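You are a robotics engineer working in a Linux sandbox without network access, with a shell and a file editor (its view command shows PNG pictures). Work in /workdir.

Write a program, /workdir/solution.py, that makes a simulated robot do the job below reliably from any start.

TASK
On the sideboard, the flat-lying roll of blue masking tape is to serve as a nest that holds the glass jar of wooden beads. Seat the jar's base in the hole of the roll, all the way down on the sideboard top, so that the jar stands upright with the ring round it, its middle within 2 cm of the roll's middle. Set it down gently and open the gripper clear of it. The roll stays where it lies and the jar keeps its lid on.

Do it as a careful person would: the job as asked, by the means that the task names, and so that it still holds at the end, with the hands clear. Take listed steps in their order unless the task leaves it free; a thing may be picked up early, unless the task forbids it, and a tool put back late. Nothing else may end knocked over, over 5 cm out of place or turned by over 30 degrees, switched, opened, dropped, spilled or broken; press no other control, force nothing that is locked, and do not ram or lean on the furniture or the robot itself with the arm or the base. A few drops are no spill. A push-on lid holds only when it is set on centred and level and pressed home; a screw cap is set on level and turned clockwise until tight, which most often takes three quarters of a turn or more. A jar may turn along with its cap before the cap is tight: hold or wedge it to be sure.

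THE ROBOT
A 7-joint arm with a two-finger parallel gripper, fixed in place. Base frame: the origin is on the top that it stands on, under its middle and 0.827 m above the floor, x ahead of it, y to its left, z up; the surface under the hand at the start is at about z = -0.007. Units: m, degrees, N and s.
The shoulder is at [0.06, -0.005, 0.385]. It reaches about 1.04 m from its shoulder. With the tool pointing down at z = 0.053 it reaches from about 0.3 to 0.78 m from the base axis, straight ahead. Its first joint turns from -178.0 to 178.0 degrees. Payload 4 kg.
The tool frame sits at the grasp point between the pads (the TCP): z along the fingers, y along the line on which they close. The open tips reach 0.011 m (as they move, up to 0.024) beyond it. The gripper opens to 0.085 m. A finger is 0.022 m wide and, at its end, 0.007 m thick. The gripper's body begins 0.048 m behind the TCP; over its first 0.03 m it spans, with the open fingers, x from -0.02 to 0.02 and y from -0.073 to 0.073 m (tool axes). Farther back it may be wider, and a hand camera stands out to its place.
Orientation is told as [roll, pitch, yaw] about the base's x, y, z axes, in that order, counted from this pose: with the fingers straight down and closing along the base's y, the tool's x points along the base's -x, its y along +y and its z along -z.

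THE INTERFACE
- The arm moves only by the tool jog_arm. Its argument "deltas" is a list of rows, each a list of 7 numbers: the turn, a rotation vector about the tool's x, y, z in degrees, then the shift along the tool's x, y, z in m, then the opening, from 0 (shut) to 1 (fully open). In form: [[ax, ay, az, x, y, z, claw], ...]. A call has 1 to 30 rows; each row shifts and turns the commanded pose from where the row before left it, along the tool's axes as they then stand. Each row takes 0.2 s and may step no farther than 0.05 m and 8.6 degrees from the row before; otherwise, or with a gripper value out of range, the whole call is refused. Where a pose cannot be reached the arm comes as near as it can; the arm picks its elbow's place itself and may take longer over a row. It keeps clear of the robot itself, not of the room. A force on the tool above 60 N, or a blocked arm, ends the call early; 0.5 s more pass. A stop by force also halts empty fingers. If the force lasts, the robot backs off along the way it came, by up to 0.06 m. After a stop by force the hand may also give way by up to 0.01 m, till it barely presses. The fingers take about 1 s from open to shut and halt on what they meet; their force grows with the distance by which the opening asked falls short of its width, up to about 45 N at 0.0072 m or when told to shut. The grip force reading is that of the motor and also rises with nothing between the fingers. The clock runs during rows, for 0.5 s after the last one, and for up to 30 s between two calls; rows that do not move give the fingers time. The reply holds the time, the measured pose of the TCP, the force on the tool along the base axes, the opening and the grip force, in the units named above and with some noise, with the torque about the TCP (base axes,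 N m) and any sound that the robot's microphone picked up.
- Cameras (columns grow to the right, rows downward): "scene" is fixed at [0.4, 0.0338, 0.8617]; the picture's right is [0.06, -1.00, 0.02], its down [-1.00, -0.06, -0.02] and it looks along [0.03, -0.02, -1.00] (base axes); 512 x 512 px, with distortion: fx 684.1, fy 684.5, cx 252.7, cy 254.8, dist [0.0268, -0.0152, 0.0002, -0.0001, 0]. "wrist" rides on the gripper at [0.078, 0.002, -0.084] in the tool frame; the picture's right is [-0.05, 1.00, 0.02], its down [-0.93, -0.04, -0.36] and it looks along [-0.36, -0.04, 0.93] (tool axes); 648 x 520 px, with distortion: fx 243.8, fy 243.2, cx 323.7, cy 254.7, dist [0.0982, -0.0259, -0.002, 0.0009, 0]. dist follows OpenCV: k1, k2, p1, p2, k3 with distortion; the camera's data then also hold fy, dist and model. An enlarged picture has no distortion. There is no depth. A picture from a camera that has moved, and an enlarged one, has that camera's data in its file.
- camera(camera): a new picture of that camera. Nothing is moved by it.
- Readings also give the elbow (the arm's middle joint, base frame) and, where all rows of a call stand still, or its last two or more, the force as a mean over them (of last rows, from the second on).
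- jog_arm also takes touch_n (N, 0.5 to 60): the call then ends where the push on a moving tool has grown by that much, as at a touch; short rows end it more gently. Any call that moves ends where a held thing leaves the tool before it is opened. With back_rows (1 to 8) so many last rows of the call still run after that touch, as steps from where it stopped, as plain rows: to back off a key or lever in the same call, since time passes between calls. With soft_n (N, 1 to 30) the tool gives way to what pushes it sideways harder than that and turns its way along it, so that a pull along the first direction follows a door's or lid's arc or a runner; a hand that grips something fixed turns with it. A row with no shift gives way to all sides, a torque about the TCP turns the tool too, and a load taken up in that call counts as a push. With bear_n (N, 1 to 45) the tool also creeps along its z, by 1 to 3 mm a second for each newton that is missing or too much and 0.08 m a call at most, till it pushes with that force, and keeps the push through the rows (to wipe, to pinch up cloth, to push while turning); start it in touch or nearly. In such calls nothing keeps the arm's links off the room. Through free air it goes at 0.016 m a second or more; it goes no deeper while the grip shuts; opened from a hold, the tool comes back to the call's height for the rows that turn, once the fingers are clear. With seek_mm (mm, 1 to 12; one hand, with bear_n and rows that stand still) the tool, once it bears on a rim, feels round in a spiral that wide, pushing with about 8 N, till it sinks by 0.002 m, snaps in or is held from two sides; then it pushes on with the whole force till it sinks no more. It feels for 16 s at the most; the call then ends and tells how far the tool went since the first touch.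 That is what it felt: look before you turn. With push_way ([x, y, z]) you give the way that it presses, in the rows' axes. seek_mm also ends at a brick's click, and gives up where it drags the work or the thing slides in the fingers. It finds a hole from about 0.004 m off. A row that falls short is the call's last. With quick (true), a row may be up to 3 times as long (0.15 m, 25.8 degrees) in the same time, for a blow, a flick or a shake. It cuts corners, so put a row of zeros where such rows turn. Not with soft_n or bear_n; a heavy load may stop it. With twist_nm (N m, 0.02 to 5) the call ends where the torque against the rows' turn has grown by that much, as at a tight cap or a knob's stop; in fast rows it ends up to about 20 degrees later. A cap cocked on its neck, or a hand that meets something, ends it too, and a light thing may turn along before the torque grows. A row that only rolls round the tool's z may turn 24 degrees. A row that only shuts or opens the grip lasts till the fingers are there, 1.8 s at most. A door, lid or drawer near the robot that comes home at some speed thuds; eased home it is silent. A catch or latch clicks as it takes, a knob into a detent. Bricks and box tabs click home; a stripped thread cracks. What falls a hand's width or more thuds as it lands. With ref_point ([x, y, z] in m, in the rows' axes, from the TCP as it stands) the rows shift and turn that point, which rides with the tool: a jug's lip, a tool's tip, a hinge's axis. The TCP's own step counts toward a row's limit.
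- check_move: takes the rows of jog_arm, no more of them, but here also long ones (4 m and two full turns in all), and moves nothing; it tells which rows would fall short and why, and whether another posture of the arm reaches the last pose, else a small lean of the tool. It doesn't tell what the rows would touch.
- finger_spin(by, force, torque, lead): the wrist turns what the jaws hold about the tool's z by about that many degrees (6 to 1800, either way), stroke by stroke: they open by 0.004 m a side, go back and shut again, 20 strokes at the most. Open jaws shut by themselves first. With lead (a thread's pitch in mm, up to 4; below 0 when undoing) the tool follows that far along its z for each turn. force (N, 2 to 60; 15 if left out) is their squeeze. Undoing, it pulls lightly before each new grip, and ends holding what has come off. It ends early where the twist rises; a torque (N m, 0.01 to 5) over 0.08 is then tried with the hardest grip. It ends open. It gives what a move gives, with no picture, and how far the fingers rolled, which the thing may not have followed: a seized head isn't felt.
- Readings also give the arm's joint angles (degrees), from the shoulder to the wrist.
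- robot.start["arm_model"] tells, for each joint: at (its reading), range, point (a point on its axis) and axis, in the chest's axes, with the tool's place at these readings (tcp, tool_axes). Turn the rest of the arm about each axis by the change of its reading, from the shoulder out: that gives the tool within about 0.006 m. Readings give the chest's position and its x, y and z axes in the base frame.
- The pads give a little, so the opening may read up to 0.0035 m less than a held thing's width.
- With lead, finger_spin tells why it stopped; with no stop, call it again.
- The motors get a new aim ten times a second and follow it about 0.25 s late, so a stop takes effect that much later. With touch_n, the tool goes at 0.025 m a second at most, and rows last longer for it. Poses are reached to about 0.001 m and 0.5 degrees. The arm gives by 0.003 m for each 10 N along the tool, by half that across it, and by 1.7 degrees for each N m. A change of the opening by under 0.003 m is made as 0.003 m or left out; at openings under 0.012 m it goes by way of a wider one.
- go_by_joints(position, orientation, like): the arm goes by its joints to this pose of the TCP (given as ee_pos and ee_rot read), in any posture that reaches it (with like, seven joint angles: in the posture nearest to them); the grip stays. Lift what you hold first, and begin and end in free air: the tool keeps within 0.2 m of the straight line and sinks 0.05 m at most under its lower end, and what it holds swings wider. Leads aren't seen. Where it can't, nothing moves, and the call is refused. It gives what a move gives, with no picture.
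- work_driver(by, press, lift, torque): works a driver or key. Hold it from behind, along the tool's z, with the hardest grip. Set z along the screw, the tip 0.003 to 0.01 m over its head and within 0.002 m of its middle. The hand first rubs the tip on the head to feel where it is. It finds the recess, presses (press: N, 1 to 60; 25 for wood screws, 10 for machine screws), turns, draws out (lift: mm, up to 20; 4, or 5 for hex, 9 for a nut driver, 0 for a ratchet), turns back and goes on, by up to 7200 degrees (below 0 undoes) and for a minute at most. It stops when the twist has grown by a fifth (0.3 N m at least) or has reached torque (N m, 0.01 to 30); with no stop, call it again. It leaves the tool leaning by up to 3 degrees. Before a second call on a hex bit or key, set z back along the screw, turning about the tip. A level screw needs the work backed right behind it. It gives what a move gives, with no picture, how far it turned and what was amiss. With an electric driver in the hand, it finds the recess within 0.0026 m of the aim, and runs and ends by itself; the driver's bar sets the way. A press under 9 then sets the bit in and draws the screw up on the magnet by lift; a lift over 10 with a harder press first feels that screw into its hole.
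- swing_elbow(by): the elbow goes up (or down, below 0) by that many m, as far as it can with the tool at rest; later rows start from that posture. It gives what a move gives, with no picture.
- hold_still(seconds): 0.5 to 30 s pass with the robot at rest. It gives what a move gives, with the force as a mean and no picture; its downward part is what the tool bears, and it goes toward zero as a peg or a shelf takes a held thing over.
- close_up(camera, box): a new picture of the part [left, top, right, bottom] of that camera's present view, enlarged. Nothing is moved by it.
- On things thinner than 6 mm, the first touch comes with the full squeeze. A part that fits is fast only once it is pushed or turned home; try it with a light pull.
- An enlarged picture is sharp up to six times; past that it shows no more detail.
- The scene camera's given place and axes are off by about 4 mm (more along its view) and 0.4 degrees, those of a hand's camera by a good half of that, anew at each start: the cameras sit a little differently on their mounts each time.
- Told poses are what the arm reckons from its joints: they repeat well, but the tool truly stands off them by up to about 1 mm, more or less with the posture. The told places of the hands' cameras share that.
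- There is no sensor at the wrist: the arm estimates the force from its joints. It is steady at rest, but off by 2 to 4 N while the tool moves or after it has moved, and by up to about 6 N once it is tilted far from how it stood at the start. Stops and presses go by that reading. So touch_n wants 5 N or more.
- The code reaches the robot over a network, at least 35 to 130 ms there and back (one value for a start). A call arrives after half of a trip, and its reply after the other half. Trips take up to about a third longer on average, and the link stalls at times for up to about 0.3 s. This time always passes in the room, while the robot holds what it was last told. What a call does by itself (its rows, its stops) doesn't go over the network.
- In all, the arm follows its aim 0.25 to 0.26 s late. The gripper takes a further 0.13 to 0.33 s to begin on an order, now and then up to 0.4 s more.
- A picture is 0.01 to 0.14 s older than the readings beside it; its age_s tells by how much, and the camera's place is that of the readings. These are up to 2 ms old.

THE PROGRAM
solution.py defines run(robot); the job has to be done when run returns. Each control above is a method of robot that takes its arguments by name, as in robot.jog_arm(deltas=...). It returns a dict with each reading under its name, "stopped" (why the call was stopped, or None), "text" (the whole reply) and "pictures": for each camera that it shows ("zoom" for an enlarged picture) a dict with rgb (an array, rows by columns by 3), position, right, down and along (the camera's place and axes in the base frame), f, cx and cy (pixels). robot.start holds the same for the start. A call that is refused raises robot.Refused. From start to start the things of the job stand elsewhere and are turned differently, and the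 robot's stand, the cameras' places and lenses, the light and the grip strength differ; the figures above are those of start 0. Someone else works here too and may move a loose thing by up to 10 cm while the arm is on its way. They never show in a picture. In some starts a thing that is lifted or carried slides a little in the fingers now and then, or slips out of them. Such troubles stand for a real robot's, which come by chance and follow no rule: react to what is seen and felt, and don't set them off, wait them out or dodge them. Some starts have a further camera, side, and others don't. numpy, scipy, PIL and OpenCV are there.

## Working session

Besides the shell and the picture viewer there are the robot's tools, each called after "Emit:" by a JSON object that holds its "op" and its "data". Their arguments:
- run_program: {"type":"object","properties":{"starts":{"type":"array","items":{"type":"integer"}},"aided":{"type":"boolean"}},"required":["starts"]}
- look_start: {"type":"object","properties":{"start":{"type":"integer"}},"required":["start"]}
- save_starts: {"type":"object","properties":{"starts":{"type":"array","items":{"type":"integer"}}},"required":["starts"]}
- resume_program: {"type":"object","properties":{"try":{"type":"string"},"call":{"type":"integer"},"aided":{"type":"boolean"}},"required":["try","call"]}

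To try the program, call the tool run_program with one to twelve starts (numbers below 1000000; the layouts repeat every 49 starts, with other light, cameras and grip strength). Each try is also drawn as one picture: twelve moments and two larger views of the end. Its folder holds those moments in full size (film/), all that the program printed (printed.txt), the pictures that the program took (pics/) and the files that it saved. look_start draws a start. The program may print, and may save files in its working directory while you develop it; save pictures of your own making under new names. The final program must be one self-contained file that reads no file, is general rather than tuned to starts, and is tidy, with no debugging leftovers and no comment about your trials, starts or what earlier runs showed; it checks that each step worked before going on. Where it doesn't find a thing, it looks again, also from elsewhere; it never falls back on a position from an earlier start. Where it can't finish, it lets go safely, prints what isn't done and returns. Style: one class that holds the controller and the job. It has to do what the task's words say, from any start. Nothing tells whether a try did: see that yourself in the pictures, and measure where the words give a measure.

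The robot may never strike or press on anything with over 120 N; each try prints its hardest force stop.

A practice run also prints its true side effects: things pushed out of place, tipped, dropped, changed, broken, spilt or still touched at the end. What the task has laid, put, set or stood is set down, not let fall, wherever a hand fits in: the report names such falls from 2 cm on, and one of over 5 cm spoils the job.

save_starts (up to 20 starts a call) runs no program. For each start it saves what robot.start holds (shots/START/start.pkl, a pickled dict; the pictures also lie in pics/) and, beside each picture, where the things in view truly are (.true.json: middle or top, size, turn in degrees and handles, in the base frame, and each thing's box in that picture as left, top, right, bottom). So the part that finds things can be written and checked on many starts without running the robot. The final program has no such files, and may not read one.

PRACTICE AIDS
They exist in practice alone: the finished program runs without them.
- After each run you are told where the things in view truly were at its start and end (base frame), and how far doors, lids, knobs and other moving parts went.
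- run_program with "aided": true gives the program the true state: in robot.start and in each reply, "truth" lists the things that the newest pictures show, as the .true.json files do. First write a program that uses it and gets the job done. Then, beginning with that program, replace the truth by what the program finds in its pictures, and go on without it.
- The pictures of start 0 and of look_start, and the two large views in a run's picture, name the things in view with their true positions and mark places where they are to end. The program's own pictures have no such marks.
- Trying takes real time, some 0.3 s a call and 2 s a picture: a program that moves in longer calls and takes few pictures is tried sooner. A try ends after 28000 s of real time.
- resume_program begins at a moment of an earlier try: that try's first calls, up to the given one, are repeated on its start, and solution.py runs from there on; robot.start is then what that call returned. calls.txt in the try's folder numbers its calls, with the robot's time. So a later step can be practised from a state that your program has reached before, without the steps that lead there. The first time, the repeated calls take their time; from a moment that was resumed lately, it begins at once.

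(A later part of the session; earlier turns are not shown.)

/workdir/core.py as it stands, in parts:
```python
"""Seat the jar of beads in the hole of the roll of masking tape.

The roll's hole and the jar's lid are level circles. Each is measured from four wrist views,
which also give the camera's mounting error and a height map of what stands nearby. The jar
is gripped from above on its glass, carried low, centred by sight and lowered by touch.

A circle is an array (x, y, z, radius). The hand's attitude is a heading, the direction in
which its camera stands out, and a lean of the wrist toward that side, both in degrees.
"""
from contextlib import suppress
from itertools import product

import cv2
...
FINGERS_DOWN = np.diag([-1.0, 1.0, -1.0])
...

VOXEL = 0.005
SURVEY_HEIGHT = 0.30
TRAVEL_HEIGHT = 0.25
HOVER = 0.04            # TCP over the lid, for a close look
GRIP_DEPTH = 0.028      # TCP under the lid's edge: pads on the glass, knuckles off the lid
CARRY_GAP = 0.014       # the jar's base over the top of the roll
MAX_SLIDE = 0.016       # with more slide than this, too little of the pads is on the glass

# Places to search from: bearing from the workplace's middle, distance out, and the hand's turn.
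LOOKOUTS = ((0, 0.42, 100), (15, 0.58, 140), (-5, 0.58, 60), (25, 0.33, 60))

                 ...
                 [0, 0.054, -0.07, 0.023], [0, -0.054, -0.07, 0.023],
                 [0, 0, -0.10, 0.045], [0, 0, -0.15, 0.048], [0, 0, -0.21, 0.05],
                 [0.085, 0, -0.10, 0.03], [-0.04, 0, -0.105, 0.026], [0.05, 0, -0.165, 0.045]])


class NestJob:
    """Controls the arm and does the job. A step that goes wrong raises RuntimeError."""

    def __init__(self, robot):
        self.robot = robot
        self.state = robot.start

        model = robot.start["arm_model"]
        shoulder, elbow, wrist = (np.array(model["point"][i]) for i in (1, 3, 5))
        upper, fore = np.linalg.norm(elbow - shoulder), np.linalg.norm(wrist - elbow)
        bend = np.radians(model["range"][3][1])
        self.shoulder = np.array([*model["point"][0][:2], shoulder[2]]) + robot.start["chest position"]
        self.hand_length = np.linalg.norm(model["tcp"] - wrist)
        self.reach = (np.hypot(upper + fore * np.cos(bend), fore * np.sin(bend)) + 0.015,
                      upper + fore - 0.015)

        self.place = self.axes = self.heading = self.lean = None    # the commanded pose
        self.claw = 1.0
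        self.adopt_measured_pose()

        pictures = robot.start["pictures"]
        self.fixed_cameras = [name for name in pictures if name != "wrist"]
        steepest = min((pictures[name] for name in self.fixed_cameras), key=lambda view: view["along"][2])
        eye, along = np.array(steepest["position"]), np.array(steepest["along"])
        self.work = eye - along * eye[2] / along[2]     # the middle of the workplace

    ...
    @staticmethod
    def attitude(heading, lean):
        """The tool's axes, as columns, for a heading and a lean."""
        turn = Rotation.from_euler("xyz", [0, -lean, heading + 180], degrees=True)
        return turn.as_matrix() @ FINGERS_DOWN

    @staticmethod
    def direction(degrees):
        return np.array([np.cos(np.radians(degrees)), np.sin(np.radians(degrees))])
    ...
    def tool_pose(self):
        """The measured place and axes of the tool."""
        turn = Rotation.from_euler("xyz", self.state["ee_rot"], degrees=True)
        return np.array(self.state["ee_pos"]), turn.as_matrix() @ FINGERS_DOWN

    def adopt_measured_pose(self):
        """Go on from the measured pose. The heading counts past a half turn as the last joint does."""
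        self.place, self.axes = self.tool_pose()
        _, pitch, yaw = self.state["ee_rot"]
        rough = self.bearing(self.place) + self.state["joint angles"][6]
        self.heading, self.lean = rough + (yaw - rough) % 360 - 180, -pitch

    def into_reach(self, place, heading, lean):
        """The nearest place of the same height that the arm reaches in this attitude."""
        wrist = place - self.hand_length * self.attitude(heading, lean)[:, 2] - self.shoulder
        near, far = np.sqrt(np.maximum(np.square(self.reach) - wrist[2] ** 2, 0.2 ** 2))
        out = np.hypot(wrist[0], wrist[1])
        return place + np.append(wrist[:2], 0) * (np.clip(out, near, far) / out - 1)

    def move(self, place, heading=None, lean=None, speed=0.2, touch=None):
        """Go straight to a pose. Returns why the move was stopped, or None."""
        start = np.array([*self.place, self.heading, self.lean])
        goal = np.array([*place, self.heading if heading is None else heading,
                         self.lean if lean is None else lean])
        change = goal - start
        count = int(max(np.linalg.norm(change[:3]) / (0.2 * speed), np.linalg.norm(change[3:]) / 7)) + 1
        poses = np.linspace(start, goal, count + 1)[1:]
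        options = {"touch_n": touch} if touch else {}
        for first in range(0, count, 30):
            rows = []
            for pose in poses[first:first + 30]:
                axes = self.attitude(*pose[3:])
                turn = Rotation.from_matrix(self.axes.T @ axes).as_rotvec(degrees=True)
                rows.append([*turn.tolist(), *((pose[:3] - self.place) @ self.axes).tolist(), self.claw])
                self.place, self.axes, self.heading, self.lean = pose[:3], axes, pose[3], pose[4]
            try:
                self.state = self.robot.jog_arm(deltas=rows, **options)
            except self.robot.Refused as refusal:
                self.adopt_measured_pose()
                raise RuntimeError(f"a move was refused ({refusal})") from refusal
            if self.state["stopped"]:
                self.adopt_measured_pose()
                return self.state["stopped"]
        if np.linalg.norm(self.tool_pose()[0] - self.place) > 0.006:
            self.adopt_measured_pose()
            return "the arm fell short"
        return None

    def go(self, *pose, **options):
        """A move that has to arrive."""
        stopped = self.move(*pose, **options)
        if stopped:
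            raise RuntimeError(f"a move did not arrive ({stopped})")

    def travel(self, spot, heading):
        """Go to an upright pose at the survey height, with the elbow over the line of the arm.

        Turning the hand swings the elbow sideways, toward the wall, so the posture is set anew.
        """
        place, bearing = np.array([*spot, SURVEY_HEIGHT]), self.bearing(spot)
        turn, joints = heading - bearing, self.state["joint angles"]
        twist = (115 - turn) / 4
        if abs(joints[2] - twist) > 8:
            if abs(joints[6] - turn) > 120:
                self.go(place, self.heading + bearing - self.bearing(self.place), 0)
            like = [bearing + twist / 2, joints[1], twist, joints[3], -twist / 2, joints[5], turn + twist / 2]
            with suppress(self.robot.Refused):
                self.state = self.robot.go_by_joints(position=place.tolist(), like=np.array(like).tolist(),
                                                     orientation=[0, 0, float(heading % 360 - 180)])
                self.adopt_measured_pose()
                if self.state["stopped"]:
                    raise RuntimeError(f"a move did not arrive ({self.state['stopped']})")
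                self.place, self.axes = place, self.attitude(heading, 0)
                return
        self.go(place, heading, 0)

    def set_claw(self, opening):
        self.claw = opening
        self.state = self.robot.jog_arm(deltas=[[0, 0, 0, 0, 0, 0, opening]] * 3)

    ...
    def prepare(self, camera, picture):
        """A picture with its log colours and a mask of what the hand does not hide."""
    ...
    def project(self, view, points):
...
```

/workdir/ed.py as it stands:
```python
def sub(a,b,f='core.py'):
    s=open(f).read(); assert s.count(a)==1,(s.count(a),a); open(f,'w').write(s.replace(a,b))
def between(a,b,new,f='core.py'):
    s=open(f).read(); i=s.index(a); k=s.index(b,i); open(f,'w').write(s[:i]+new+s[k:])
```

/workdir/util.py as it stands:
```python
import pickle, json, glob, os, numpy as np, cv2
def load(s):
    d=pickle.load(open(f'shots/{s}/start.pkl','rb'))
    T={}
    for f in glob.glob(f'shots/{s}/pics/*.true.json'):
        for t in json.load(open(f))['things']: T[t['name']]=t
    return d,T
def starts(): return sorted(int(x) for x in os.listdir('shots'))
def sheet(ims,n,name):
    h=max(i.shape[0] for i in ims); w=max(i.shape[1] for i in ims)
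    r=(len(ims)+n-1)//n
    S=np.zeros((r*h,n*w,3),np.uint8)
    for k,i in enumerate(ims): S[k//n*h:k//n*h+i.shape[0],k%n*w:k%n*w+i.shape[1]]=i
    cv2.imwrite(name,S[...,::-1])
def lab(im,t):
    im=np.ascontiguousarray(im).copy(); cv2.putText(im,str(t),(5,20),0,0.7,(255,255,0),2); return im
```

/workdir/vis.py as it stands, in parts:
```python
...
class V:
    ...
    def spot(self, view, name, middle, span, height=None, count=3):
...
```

View /workdir/runs/007_start10/film.png

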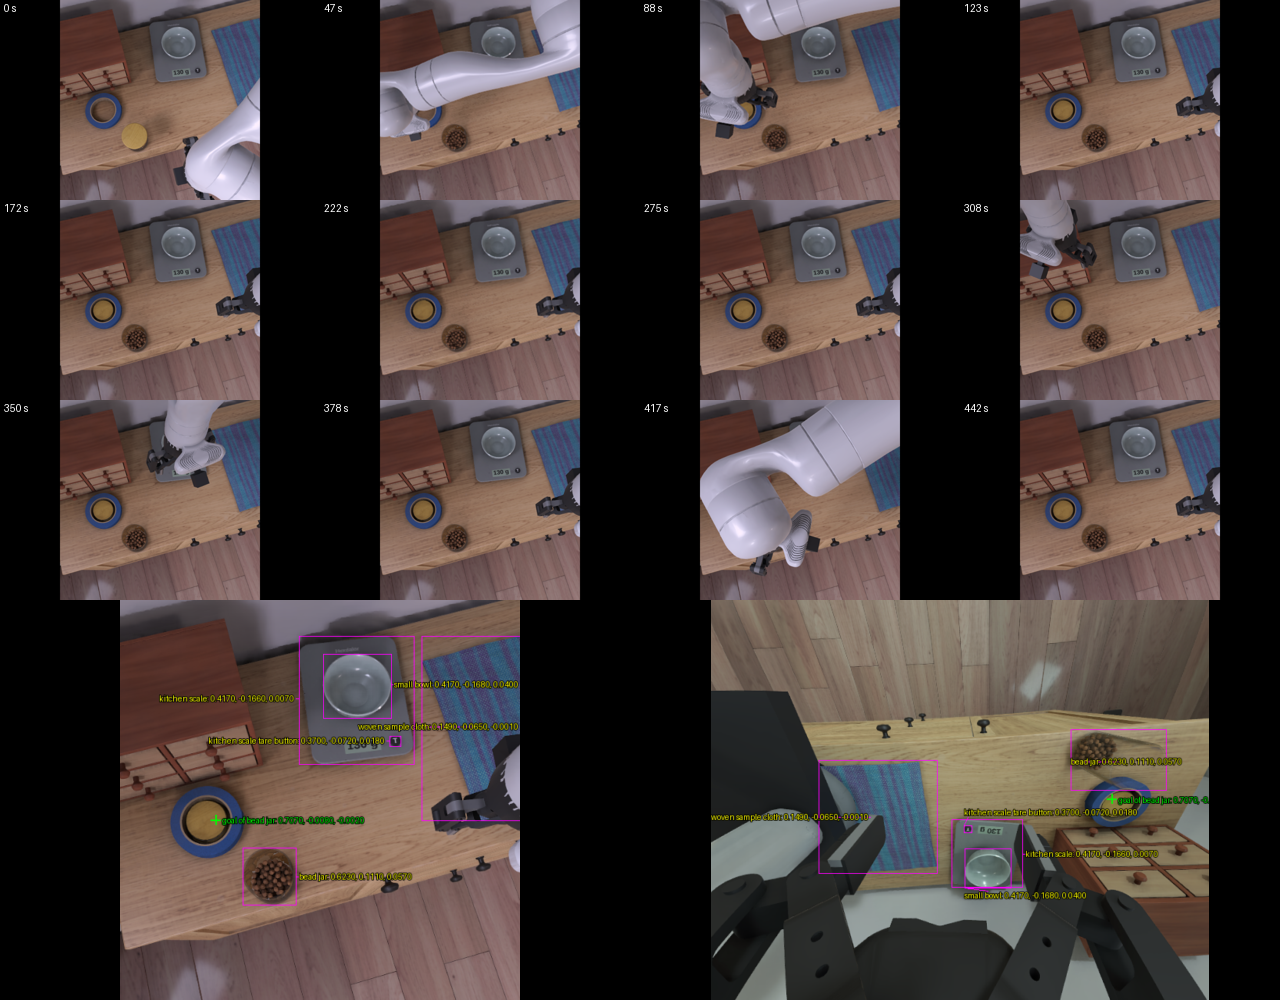

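```bash
cd /workdir && python - <<'E'
from util import *
import glob
for d in sorted(glob.glob('runs/00[457]*')):
    L=pickle.load(open(d+'/log.pkl','rb')); out=[]; J0=M0=None; gripped=False
    for t,r,l,T in L[:70]:
        if l['grip_width']<.08: gripped=True
        if l['grip_width']<.08 and l['grasp_force']<50: out.append((t[-20:],l['t'],l['grasp_force'],l['grip_width']))
        if not gripped:
            if 'bead jar' in T:
                J=np.array(T['bead jar']['centre']); 
                if J0 is not None and np.linalg.norm(J-J0)>.003: out.append(('jar moved',t,l['t']))
                J0=J
        if 'masking tape' in T:
            M=np.array(T['masking tape']['centre'])
            if M0 is not None and np.linalg.norm(M-M0)>.003: out.append(('roll moved',t,l['t']))
            M0=M
    print(d,out[:4])
d,T=load(0); m=d['arm_model']; print(m['range']); print(m['point']); print(m['axis']); print(m['tcp'],m['at'])
names={}
for s in starts():
    d,T=load(s)
    for n in T: names[n]=names.get(n,0)+1
print({k:v for k,v in names.items() if 'drawer' not in k})
sheet([lab(cv2.resize(load(s)[0]['pictures']['scene']['rgb'],(480,480)),s) for s in (1,4,7,9,18,30,31)]+[lab(cv2.resize(load(31)[0]['pictures']['side']['rgb'],(480,480)),'31 side')],4,'pics/a.png')
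for s in (1,4,7,9,18,30,31,8,32,21): print(s,{c:np.round(p['position'],2).tolist() for c,p in load(s)[0]['pictures'].items() if c!='wrist'})
E
```

```text
runs/004_start0 [('shut', 29.0, 43.7, 0.0703), ('held', 29.0, 43.7, 0.0703), ('-0.03   0.134] 129.0', 30.7, 43.9, 0.0703), ('lifted', 30.7, 43.9, 0.0703)]
runs/004_start16 []
runs/004_start17 [('shut', 24.3, 30.6, 0.0715), ('held', 24.3, 30.6, 0.0715), ('-0.062  0.142] 151.8', 25.9, 29.4, 0.0715), ('lifted', 25.9, 29.4, 0.0715)]
runs/004_start21 []
runs/004_start23 []
runs/004_start4 []
runs/005_start10 []
runs/005_start17 []
runs/005_start31 [('y/keep_aloft/go/move', 39.0, 19.8, 0.0725), ('loft/check_hold/look', 39.0, 19.8, 0.0725)]
runs/005_start4 []
runs/007_start0 [('pick_up/set_claw', 46.4, 44.2, 0.0701), ('pick_up/look', 46.4, 44.2, 0.0701), ('loft/check_hold/look', 46.4, 44.2, 0.0701), ('y/keep_aloft/go/move', 48.4, 43.5, 0.0701)]
runs/007_start10 [('y/keep_aloft/go/move', 39.7, 14.7, 0.071), ('loft/check_hold/look', 39.7, 14.7, 0.071)]
runs/007_start21 []
runs/007_start23 []
runs/007_start26 []
runs/007_start31 []
[[-175.0, 175.0], [-126.0, 126.0], [-175.0, 175.0], [2.0, 145.0], [-175.0, 175.0], [-117.0, 117.0], [-175.0, 175.0]]
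[[0.06, 0.0, -0.1283], [0.0599, -0.0054, 0.0], [0.1675, -0.0128, 0.1808], [0.2783, -0.0088, 0.3597], [0.4314, -0.1293, 0.2854], [0.5077, -0.193, 0.2487], [0.5079, -0.1932, 0.0812]]
[[0.0, 0.0, 1.0], [0.0097, 1.0, 0.0], [-0.5113, 0.005, -0.8594], [0.5211, 0.797, -0.3054], [-0.7186, 0.6028, 0.3468], [0.6425, 0.7663, -0.0008], [-0.0006, 0.0015, 1.0]]
[0.508, -0.1934, -0.0608] [-0.56, 30.75, 36.68, 85.85, -18.96, 69.63, -139.88]
{'bead jar': 35, 'sideboard top': 32, 'lid': 35, 'notions chest': 22, 'small bowl': 28, 'kitchen scale': 27, 'kitchen scale tare button': 31, 'masking tape': 30, 'woven sample cloth': 6, 'wound bobbin': 1}
1 {'scene': [0.58, 0.75, 0.5], 'side': [0.49, -0.04, 0.95]}
4 {'scene': [0.13, 0.67, 0.46], 'side': [0.48, 0.18, 1.01]}
7 {'scene': [-0.07, 0.72, 0.31], 'side': [0.21, 0.22, 1.28]}
9 {'scene': [0.61, 0.65, 0.33], 'side': [0.38, 0.2, 0.93]}
18 {'scene': [0.07, 0.76, 0.39], 'side': [0.43, 0.25, 0.98]}
30 {'scene': [1.44, 0.57, 0.46], 'side': [0.45, 0.26, 0.97]}
31 {'scene': [-0.43, 0.56, 0.49], 'side': [0.03, 0.2, 0.95]}
8 {'scene': [0.42, 0.45, 0.91], 'side': [1.01, 0.94, 1.39]}
32 {'scene': [0.4, 0.45, 0.84], 'side': [-0.1, 0.17, 1.14]}
21 {'scene': [0.34, -0.38, 0.97], 'side': [-0.12, -0.78, 1.29]}
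```

View /workdir/pics/a.png

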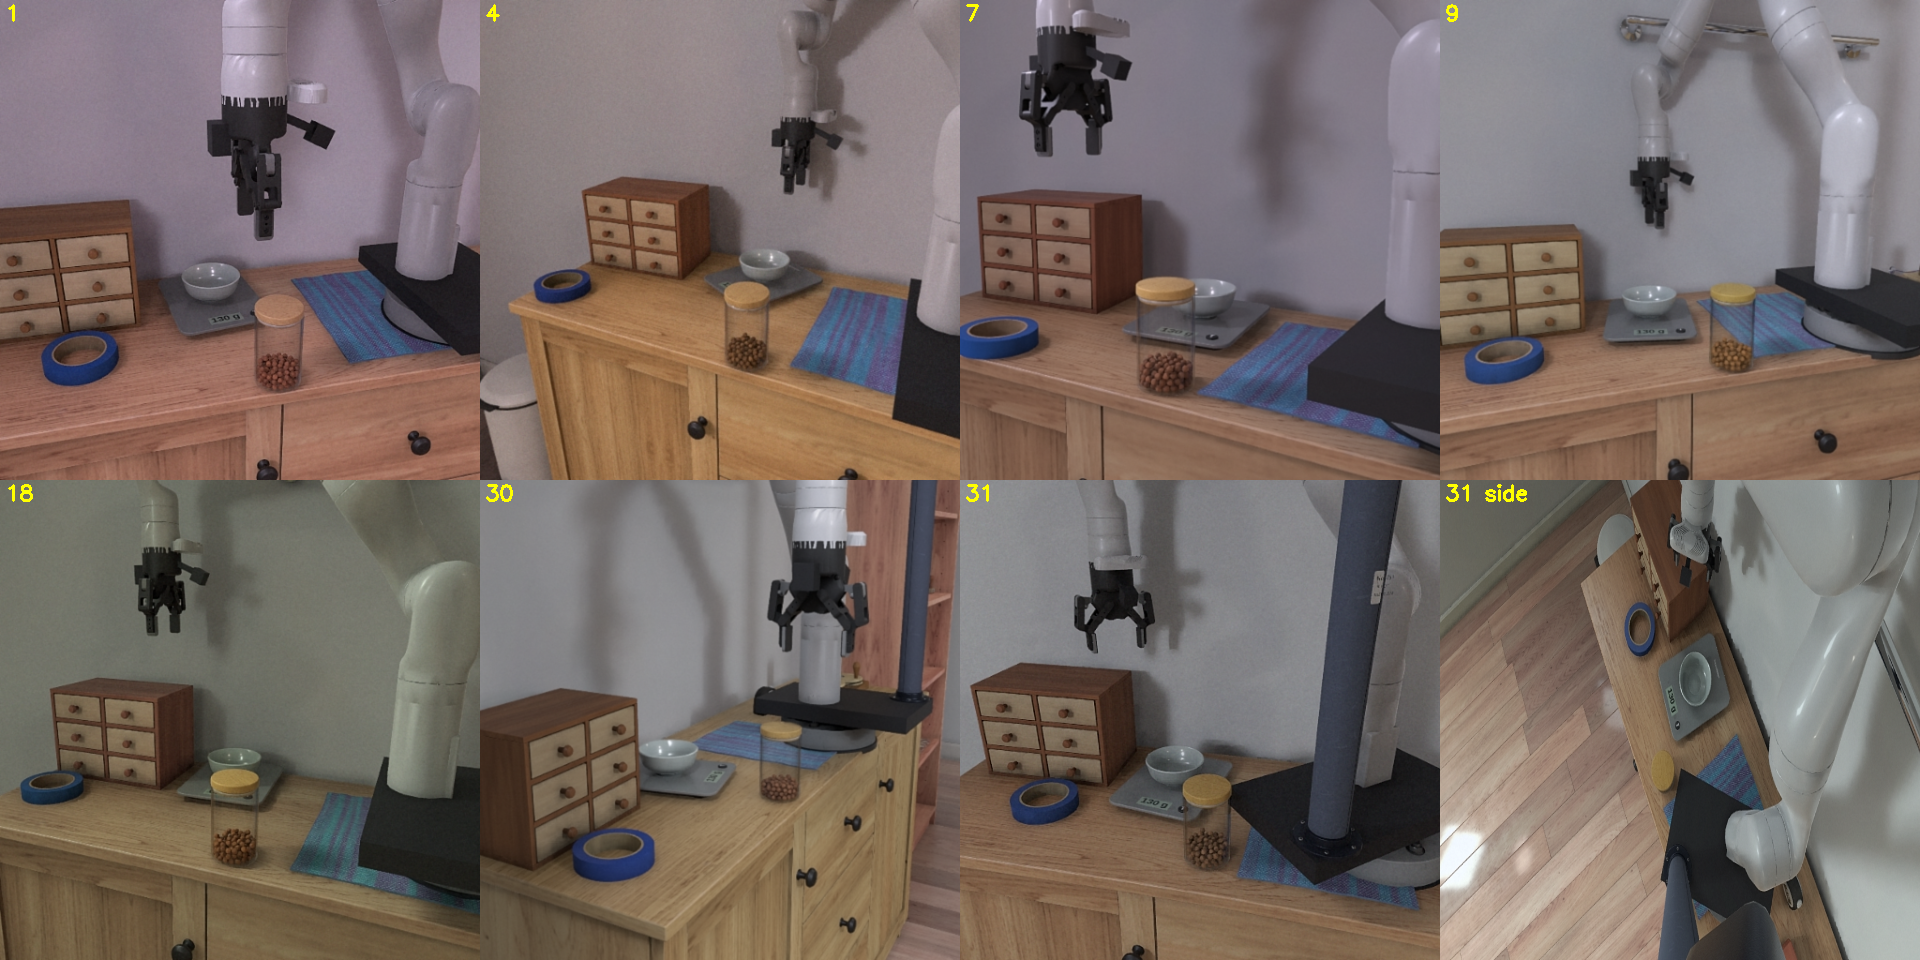

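```bash
cd /workdir && cp core.py core_top.py && cat > t6.py <<'E'
from util import *
from core import *
import types
ims=[]
X0,X1,Y0,Y1,Z0,Z1=-0.14,0.14,-0.22,0.22,0.06,0.10
for s,c in ((31,'side'),(31,'scene'),(30,'scene'),(32,'side'),(8,'side'),(9,'scene')):
    d,T=load(s); j=NestJob(types.SimpleNamespace(start=d)); v=j.prepare(c,d['pictures'][c]); im=v['rgb'].copy()
    im=np.clip(255*(im/255.)**.6,0,255).astype(np.uint8)
    P=j.project(v,np.array([[X0,Y0,Z1],[X1,Y0,Z1],[X1,Y1,Z1],[X0,Y1,Z1]])).astype(np.int32)
    cv2.polylines(im,[P],True,(255,0,0))
    P=j.project(v,np.array([[-.08,.17,.1],[-.08,.17,.4]])).astype(np.int32); cv2.polylines(im,[P],False,(0,255,0))
    ims.append(lab(im,f'{s} {c}'))
    if (s,c)==(31,'side'): Q=[(1677-1440,770-480),(1662-1440,880-480)]
    elif (s,c)==(31,'scene'): Q=[(1232-960,787-480),(1306-960,852-480)]
    elif s==30: Q=[(905-480,712-480),(755-480,700-480),(932-480,695-480)]
    else: Q=[]
    for q in Q+([(1330-960,830-480)] if (s,c)==(31,'scene') else []):
        q=np.array(q)*im.shape[0]/480; r=np.array([(q[0]-v['cx'])/v['f'],(q[1]-v['cy'])/v['f'],1])@v['axes']; e=np.array(v['position'])
        print(s,c,np.round(e+r*(0.1-e[2])/r[2],3))
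sheet(ims,3,'pics/a.png')
# posture
d,T=load(0); m=d['arm_model']; j=NestJob(types.SimpleNamespace(start=d))
def fk(q):
    p=np.array(m['tcp']); A=np.array(m['tool_axes']).T
    for i in reversed(range(7)):
        R=Rotation.from_rotvec(np.array(m['axis'][i])*np.radians(q[i]-m['at'][i])).as_matrix(); p=m['point'][i]+R@(p-m['point'][i]); A=R@A
    return p+d['chest position'],A
np.set_printoptions(precision=3,suppress=True)
print(fk(m['at'])); print(fk([0]*7)); print(fk([0,0,0,0,30,0,0])[1]); print(fk([0,0,0,0,0,30,0])[1]); print(fk([0,0,0,0,0,0,30])[1]); print(j.hand_length,j.reach)
L=pickle.load(open('runs/005_start10/log.pkl','rb'))
print([r['text'][-400:] for t,r,l,T in L if 'move' in t][-1])
E
python t6.py
```

```text
31 side [0.013 0.545 0.1  ]
31 side [-0.174  0.496  0.1  ]
31 scene [0.123 0.212 0.1  ]
31 scene [-0.061  0.211  0.1  ]
31 scene [-0.04   0.152  0.1  ]
30 scene [0.051 0.188 0.1  ]
30 scene [ 0.12  -0.136  0.1  ]
30 scene [-0.141  0.196  0.1  ]
(array([ 0.508, -0.193,  0.324]), array([[-1.   , -0.003,  0.001],
       [-0.003,  1.   , -0.002],
       [-0.001, -0.002, -1.   ]]))
(array([0.06 , 0.001, 1.429]), array([[-1.,  0., -0.],
       [-0., -1., -0.],
       [-0., -0.,  1.]]))
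[[-0.866 -0.5   -0.   ]
 [ 0.5   -0.866 -0.   ]
 [-0.    -0.     1.   ]]
[[-0.866  0.     0.5  ]
 [-0.    -1.    -0.   ]
 [ 0.5   -0.     0.866]]
[[-0.866 -0.5   -0.   ]
 [ 0.5   -0.866 -0.   ]
 [-0.    -0.     1.   ]]
0.3095004038769578 (np.float64(0.25826705693562674), np.float64(0.7202695826429834))
grasp_force: 0.1
joint angles: [75.4, 52.3, -106.1, 121.2, 50.6, 82.3, 17.9]
elbow: [0.156, 0.315, 0.6473]
out of reach, approached as far as the arm can: row 1 (row 1: the arm would meet the robot's body; short by 0.037 m and 7.0 degrees)
joints allow a turn about the tool's z of: [0.0, 0.0]
chest position: [-0.0001, -0.0002, 0.3849]
chest axes: [[1.0, 0.0, 0.0], [0.0, 1.0, 0.0], [0.0, 0.0, 1.0]]
```

View /workdir/pics/a.png

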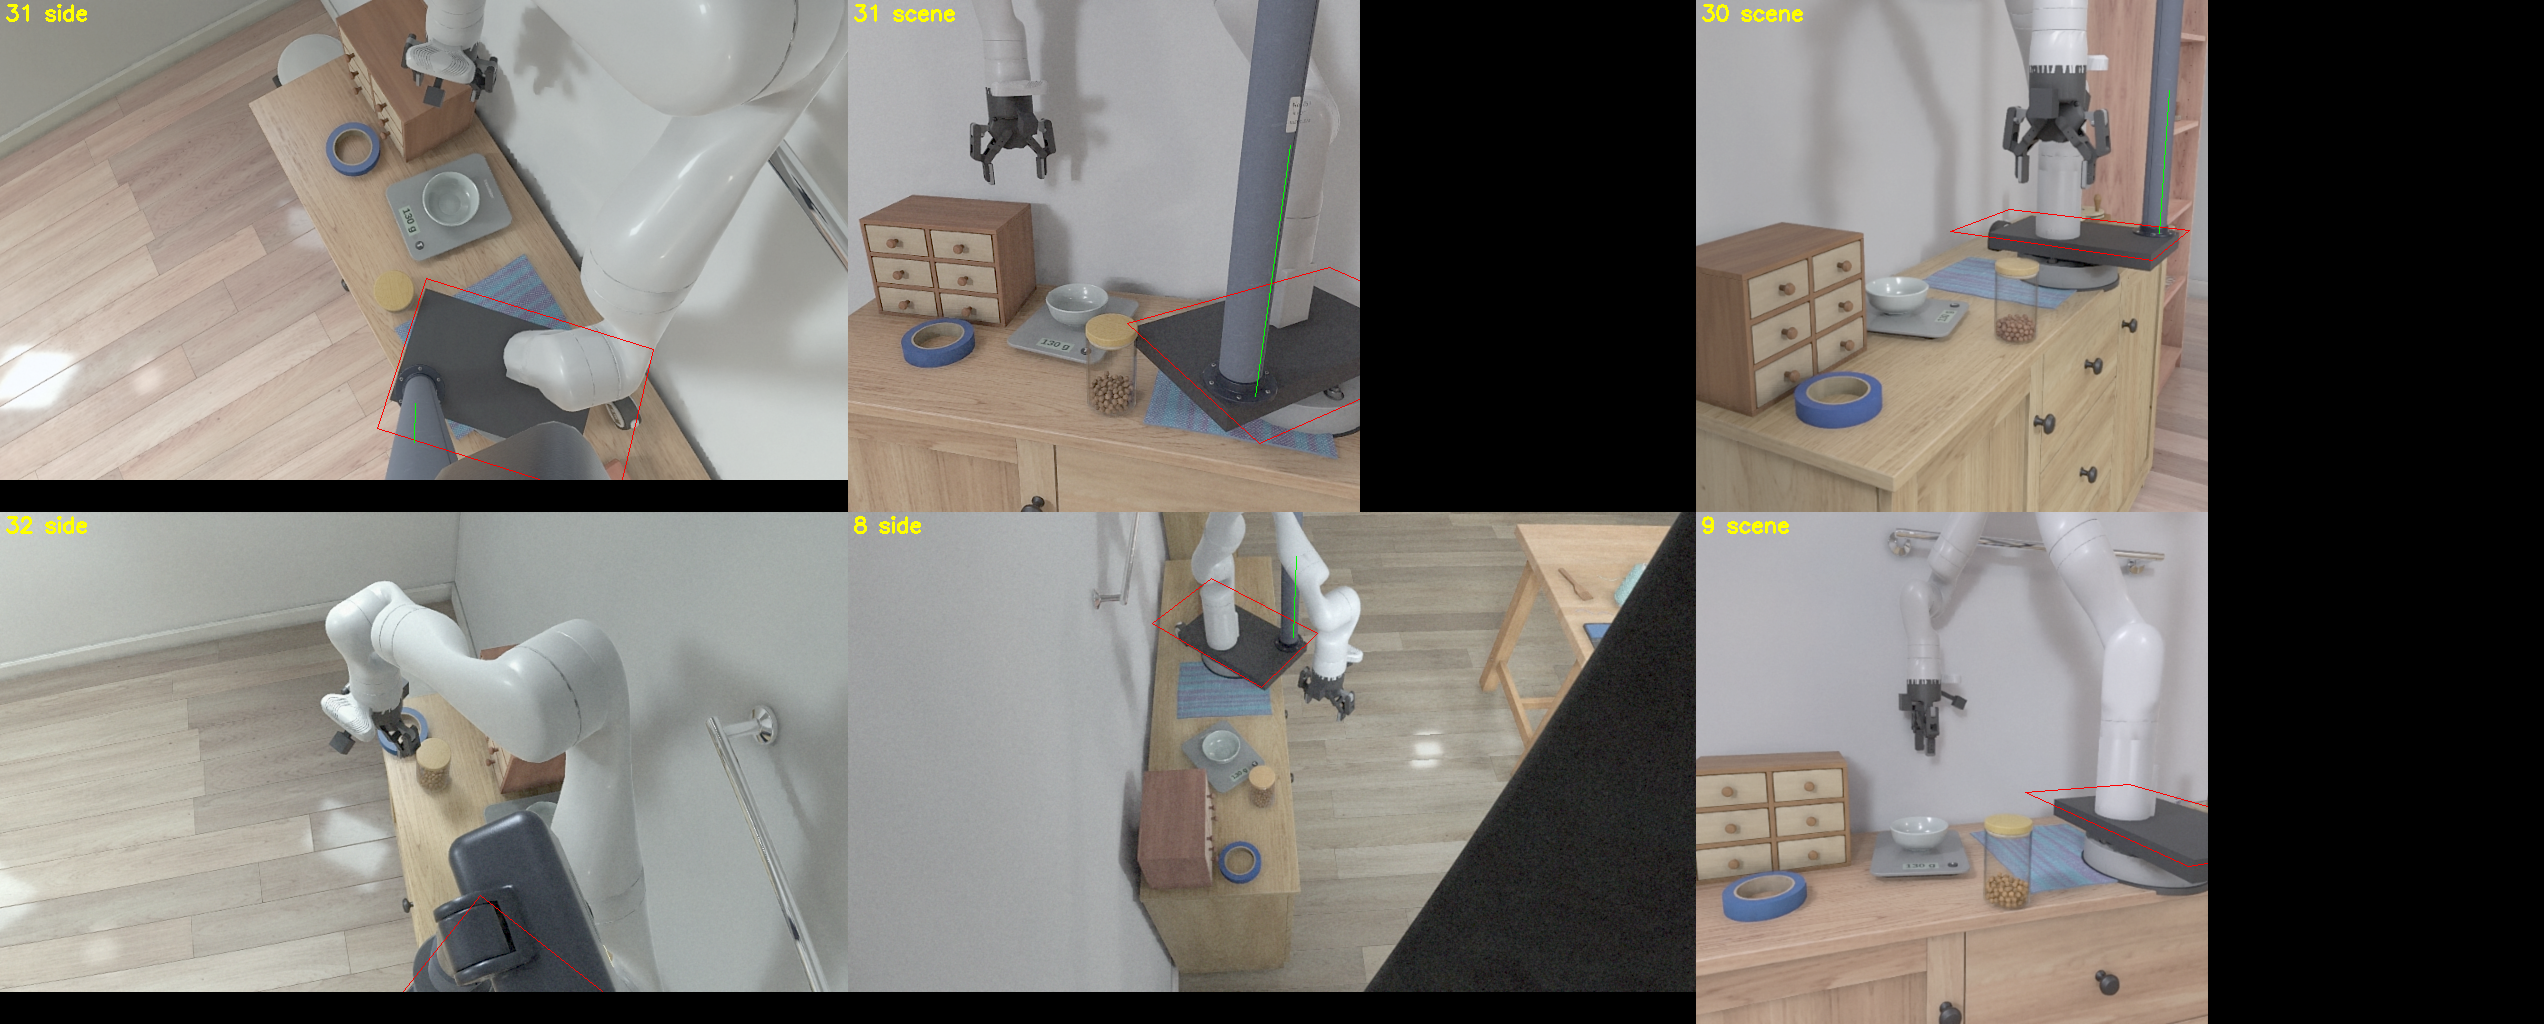

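```bash
cd /workdir && cat > e3.py <<'E'
from ed import *
between('"""Seat the jar','from contextlib','''"""Seat the jar of beads in the hole of the roll of masking tape.

The roll's hole and the jar's lid are level circles. Each is measured from four wrist views,
which also give the camera's mounting error and a height map of what stands nearby. The lid
sits loosely, so the jar is gripped from the side, well down on its glass. It is carried low,
watched for sliding, lowered by touch, and measured once more after it has been let go.

A circle is an array (x, y, z, radius). The hand's attitude is a heading, the direction in
which its camera stands out, and a tilt of the fingers from straight down toward that
direction, both in degrees.
"""
''')
sub('from contextlib import suppress\n','')
between('VOXEL = 0.005','# Places to search','''VOXEL = 0.005
TRAVEL_HEIGHT = 0.30
GRIP_TILT = 72
GRIP_HEIGHT = 0.45      # as a share of the jar's height
GRIP_SHORT = 0.003      # the TCP stops this far short of the jar's axis, to keep the palm off it
STAND_OFF = 0.085       # from the grip back along the fingers, to where they are clear of the jar
CARRY_GAP = 0.013       # the jar's base over the top of the roll
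MAX_SLIDE = 0.016       # after more slide than this, the jar is stood down and gripped anew

''')
sub('''[0, 0, -0.21, 0.05],
                 [0.085, 0, -0.10, 0.03], [-0.04, 0, -0.105, 0.026], [0.05, 0, -0.165, 0.045]])
''','''[0, 0, -0.21, 0.05],
                 [0, 0, -0.26, 0.05], [0, 0, -0.31, 0.055],
                 [0.085, 0, -0.10, 0.03], [-0.04, 0, -0.105, 0.026], [0.05, 0, -0.165, 0.045]])

# The robot's own deck and mast: the x range, y range and top of each, as far as the hand can meet them.
BODY = (((-0.10, 0.125), (-0.13, 0.215), 0.10), ((-0.075, -0.015), (0.13, 0.19), 0.25))
''')
between('        upper, fore = np.linalg','        self.claw = 1.0','''        self.links = np.linalg.norm([elbow - shoulder, wrist - elbow, model["tcp"] - wrist], axis=1)
        self.shoulder = np.array([*model["point"][0][:2], shoulder[2]]) + robot.start["chest position"]
        self.limits = np.array(model["range"]).T

        self.place = self.axes = self.heading = self.tilt = None    # the commanded pose
''')
between('    def attitude(heading, lean):','        return turn.as_matrix() @ FINGERS_DOWN\n\n    @staticmethod\n    def direction','''    def attitude(heading, tilt):
        """The tool's axes, as columns, for a heading and a tilt."""
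        turn = Rotation.from_euler("xyz", [0, tilt, heading + 180], degrees=True)
''')
between('    def adopt_measured_pose(self):','        change = goal - start','''    def adopt_measured_pose(self):
        self.place, self.axes = self.tool_pose()
        bearing, closing = self.bearing(self.place), self.axes[:, 1]
        turn = np.degrees(np.arctan2(closing[0], -closing[1])) - bearing
        self.heading, self.tilt = bearing + (turn + 180) % 360 - 180, self.state["ee_rot"][1]

    def posture(self, place, heading, tilt):
        """Joint angles for a pose, with the elbow up, and the wrist bent back if the hand is tilted."""
        upper, fore, hand = self.links
        axes = self.attitude(heading, tilt)
        wrist = place - hand * axes[:, 2] - self.shoulder
        span, slew = np.linalg.norm(wrist), np.arctan2(wrist[1], wrist[0])
        elbow = np.arccos(np.clip((span ** 2 - upper ** 2 - fore ** 2) / (2 * upper * fore), -1, 1))
        lift = np.arccos(wrist[2] / span) - np.arctan2(fore * np.sin(elbow), upper + fore * np.cos(elbow))
        local = Rotation.from_euler("ZY", [slew, lift + elbow]).as_matrix().T @ axes
        way = -1 if tilt else 1
        return np.degrees([slew, lift, 0, elbow, -np.arctan2(way * local[1, 2], way * local[0, 2]),
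                           way * np.arccos(local[2, 2]), np.arctan2(way * local[2, 1], way * local[2, 0])])

    def move(self, place, heading=None, speed=0.2, touch=None):
        """Go straight to a place and heading. Returns why the move was stopped, or None."""
        start = np.array([*self.place, self.heading, self.tilt])
        goal = np.array([*place, self.heading if heading is None else heading,
                         GRIP_TILT * round(self.tilt / GRIP_TILT)])
''')
sub('self.place, self.axes, self.heading, self.lean = pose[:3]','self.place, self.axes, self.heading, self.tilt = pose[:3]')
between('    def travel(self, spot, heading):','    def set_claw','''    def travel(self, spot, heading, tilt=0):
        """Go by the joints to a pose at the travel height; a straight move lets the elbow drift."""
        place = np.array([*spot[:2], TRAVEL_HEIGHT])
        like = self.posture(place, heading, tilt)
        if not tilt and abs(self.tilt) < 10 and abs(like[6] - self.state["joint angles"][6]) > 120:
            # Arrive before making a wide turn, which would sweep the camera past the wall.
            self.go(place, self.heading + self.bearing(place) - self.bearing(self.place))
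        try:
            self.state = self.robot.go_by_joints(position=place.tolist(), like=like.tolist(),
                                                 orientation=[0, tilt, float(heading % 360 - 180)])
        except self.robot.Refused as refusal:
            raise RuntimeError(f"a move was refused ({refusal})") from refusal
        if self.state["stopped"]:
            self.adopt_measured_pose()
            raise RuntimeError(f"a move did not arrive ({self.state['stopped']})")
        self.place, self.axes, self.heading, self.tilt = place, self.attitude(heading, tilt), heading, tilt

''')
E
python e3.py && cat > t7.py <<'E'
from util import *
from core import *
import types
np.set_printoptions(precision=2,suppress=True,linewidth=200)
d,T=load(0); m=d['arm_model']; j=NestJob(types.SimpleNamespace(start=d))
def fk(q):
    p=np.array(m['tcp']); A=np.array(m['tool_axes']).T
    for i in reversed(range(7)):
        R=Rotation.from_rotvec(np.array(m['axis'][i])*np.radians(q[i]-m['at'][i])).as_matrix(); p=m['point'][i]+R@(p-m['point'][i]); A=R@A
    return p+d['chest position'],A
print(j.heading,d['ee_rot'])
for r in (.24,.35,.5,.62,.7,.79):
  for h in (-45,-75,-105,-140):
    P=np.array([.06+r,0,.055]); q=j.posture(P,h,72); p,A=fk(q)
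    if q[3]<15: continue
    H=P-.085*j.attitude(h,72)[:,2]; H[2]=.3; qh=j.posture(H,h,72)
    out=''
    for hs in (25,150):
        A0=np.array([.06+np.clip(r,.3,.63),0,.3]); q0=j.posture(A0,hs,0)
        path=np.array([fk(x)[0] for x in np.linspace(q0,qh,21)])
        out+=f' | dev {np.linalg.norm(path-np.linspace(A0,H,21),axis=1).max():.2f} min {path.min(0)} max {path.max(0)}' if hs==25 else ''
    print(r,h,'err',round(np.linalg.norm(p-P),3),round(np.abs(A-j.attitude(h,72)).max(),3),np.round(q).astype(int),np.round(qh).astype(int),out)
E
python t7.py
```

```text
-179.9 [-0.1, 0.0, 0.1]
0.24 -45 err 0.001 0.0 [  81   90    0  132 -105  -53  -43] [  95   39    0  141 -140  -72    0]  | dev 0.30 min [0.24 0.   0.2 ] max [0.42 0.3  0.3 ]
0.24 -75 err 0.001 0.0 [  60   81    0  115 -130  -61  -13] [  68   43    0  118 -145  -88   11]  | dev 0.32 min [0.28 0.   0.25] max [0.57 0.24 0.3 ]
0.24 -105 err 0.001 0.0 [  42   79    0   99 -147  -74    1] [  47   50    0   97 -153 -102   15]  | dev 0.36 min [0.32 0.   0.27] max [0.69 0.17 0.35]
0.24 -140 err 0.001 0.0 [  22   81    0   83 -163  -87    5] [  25   57    0   77 -164 -117   12]  | dev 0.40 min [ 0.36 -0.09  0.28] max [0.75 0.1  0.39]
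0.35 -45 err 0.001 0.0 [ 56  86   0 127 -89 -69 -34] [  72   39    0  139 -118  -73    2]  | dev 0.27 min [0.35 0.   0.21] max [0.49 0.26 0.3 ]
0.35 -75 err 0.001 0.0 [  46   79    0  104 -120  -70   -3] [  55   46    0  108 -133  -90   20]  | dev 0.31 min [0.39 0.   0.27] max [0.66 0.22 0.31]
0.35 -105 err 0.001 0.0 [  34   81    0   81 -141  -86   12] [  39   57    0   78 -144 -109   26]  | dev 0.38 min [0.41 0.   0.29] max [0.78 0.15 0.38]
0.35 -140 err 0.001 0.0 [  18   87    0   57 -158 -106   13] [  21   70    0   45 -154 -133   24]  | dev 0.46 min [ 0.41 -0.12  0.29] max [0.86 0.09 0.46]
0.5 -45 err 0.001 0.0 [ 35  80   0 110 -77 -74 -10] [ 49  41   0 125 -98 -73  15]  | dev 0.26 min [0.5  0.   0.24] max [0.66 0.25 0.3 ]
0.5 -75 err 0.001 0.0 [  34   81    0   81 -113  -78   17] [  42   53    0   86 -122  -93   35]  | dev 0.33 min [0.54 0.   0.29] max [0.82 0.23 0.35]
0.5 -105 err 0.001 0.0 [  26   92    0   44 -133 -103   33] [  31   73    0   37 -129 -123   50]  | dev 0.43 min [0.56 0.   0.3 ] max [0.96 0.17 0.47]
0.62 -45 err 0.001 0.0 [ 27  80   0  92 -75 -69   9] [ 37  46   0 108 -91 -70  28]  | dev 0.29 min [0.62 0.   0.27] max [0.81 0.27 0.3 ]
0.62 -75 err 0.001 0.0 [  28   88    0   54 -111  -83   37] [  35   63    0   61 -116  -95   51]  | dev 0.37 min [0.66 0.   0.29] max [0.96 0.26 0.41]
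0.7 -45 err 0.001 0.0 [ 23  82   0  76 -76 -65  22] [ 31  51   0  94 -90 -68  38]  | dev 0.28 min [0.69 0.   0.28] max [0.87 0.25 0.31]
0.7 -75 err 0.001 0.0 [  25  100    0   20 -110  -89   58] [  31   75    0   34 -112  -99   67]  | dev 0.39 min [0.69 0.   0.3 ] max [1.02 0.24 0.47]
0.79 -45 err 0.001 0.0 [ 20  89   0  53 -82 -60  41] [ 27  58   0  75 -92 -65  51]  | dev 0.27 min [0.69 0.   0.29] max [0.93 0.24 0.34]
```

```bash
cd /workdir && grep -c "def posture" core.py && python - <<'E'
exec(open('t7.py').read().split('print(j.heading')[0])
for R,DZ in ((.36,.22),(.42,.2)):
 W=j.shoulder+[R,0,DZ]; A0=W+j.links[2]*j.attitude(0,72)[:,2]; q0=j.posture(A0,0,72); print(A0,q0)
 for r in (.24,.35,.5,.62,.79):
  for h in (-45,-75,-105):
    P=np.array([.06+r,0,.055]); q=j.posture(P,h,72)
    if q[3]<15: continue
    H=P-.085*j.attitude(h,72)[:,2]; H[2]=.23; qh=j.posture(H,h,72)
    path=np.array([fk(x)[0] for x in np.linspace(q0,qh,21)])
    print(r,h,np.round(qh).astype(int),f'dev {np.linalg.norm(path-np.linspace(A0,H,21),axis=1).max():.2f} min {path.min(0)} max {path.max(0)}')
E
```

```text
1
[ 0.71 -0.    0.51] [  0.    14.75   0.   111.73  -0.   -18.48   0.  ]
0.24 -45 [  95   54    0  140 -137  -62  -10] dev 0.26 min [0.24 0.   0.17] max [0.71 0.24 0.51]
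0.24 -75 [  68   53    0  117 -145  -80    6] dev 0.19 min [0.28 0.   0.22] max [0.73 0.14 0.51]
0.24 -105 [  47   58    0   96 -153  -95   12] dev 0.20 min [0.32 0.   0.23] max [0.76 0.08 0.51]
0.35 -45 [  72   54    0  137 -114  -67  -11] dev 0.19 min [0.35 0.   0.2 ] max [0.71 0.18 0.51]
0.35 -75 [  55   55    0  107 -133  -84   14] dev 0.16 min [0.39 0.   0.23] max [0.74 0.09 0.51]
0.35 -105 [  39   64    0   77 -145 -104   22] dev 0.22 min [ 0.43 -0.03  0.23] max [0.79 0.08 0.53]
0.5 -45 [ 49  53   0 124 -95 -72   4] dev 0.12 min [0.5  0.   0.23] max [0.72 0.11 0.51]
0.5 -75 [  42   61    0   85 -122  -89   29] dev 0.17 min [0.54 0.   0.23] max [0.79 0.08 0.51]
0.5 -105 [  31   80    0   36 -131 -119   46] dev 0.28 min [ 0.58 -0.06  0.23] max [0.85 0.08 0.6 ]
0.62 -45 [ 37  55   0 107 -88 -70  19] dev 0.10 min [0.62 0.   0.23] max [0.76 0.08 0.51]
0.62 -75 [  35   70    0   60 -116  -93   46] dev 0.20 min [0.66 0.   0.23] max [0.84 0.08 0.54]
0.79 -45 [ 27  65   0  74 -89 -65  44] dev 0.12 min [0.71 0.   0.23] max [0.85 0.06 0.51]
[ 0.77 -0.    0.49] [  0.    23.34   0.   103.01  -0.   -18.35   0.  ]
0.24 -45 [  95   54    0  140 -137  -62  -10] dev 0.27 min [0.24 0.   0.16] max [0.77 0.26 0.49]
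0.24 -75 [  68   53    0  117 -145  -80    6] dev 0.19 min [0.28 0.   0.22] max [0.78 0.15 0.49]
0.24 -105 [  47   58    0   96 -153  -95   12] dev 0.19 min [0.32 0.   0.23] max [0.8  0.08 0.49]
0.35 -45 [  72   54    0  137 -114  -67  -11] dev 0.20 min [0.35 0.   0.19] max [0.77 0.19 0.49]
0.35 -75 [  55   55    0  107 -133  -84   14] dev 0.16 min [0.39 0.   0.23] max [0.79 0.1  0.49]
0.35 -105 [  39   64    0   77 -145 -104   22] dev 0.21 min [ 0.43 -0.02  0.23] max [0.83 0.08 0.51]
0.5 -45 [ 49  53   0 124 -95 -72   4] dev 0.12 min [0.5  0.   0.23] max [0.78 0.12 0.49]
0.5 -75 [  42   61    0   85 -122  -89   29] dev 0.16 min [0.54 0.   0.23] max [0.82 0.08 0.49]
0.5 -105 [  31   80    0   36 -131 -119   46] dev 0.27 min [ 0.58 -0.05  0.23] max [0.88 0.08 0.57]
0.62 -45 [ 37  55   0 107 -88 -70  19] dev 0.10 min [0.62 0.   0.23] max [0.79 0.08 0.49]
0.62 -75 [  35   70    0   60 -116  -93   46] dev 0.19 min [0.66 0.   0.23] max [0.87 0.08 0.52]
0.79 -45 [ 27  65   0  74 -89 -65  44] dev 0.11 min [0.77 0.   0.23] max [0.87 0.06 0.49]
```

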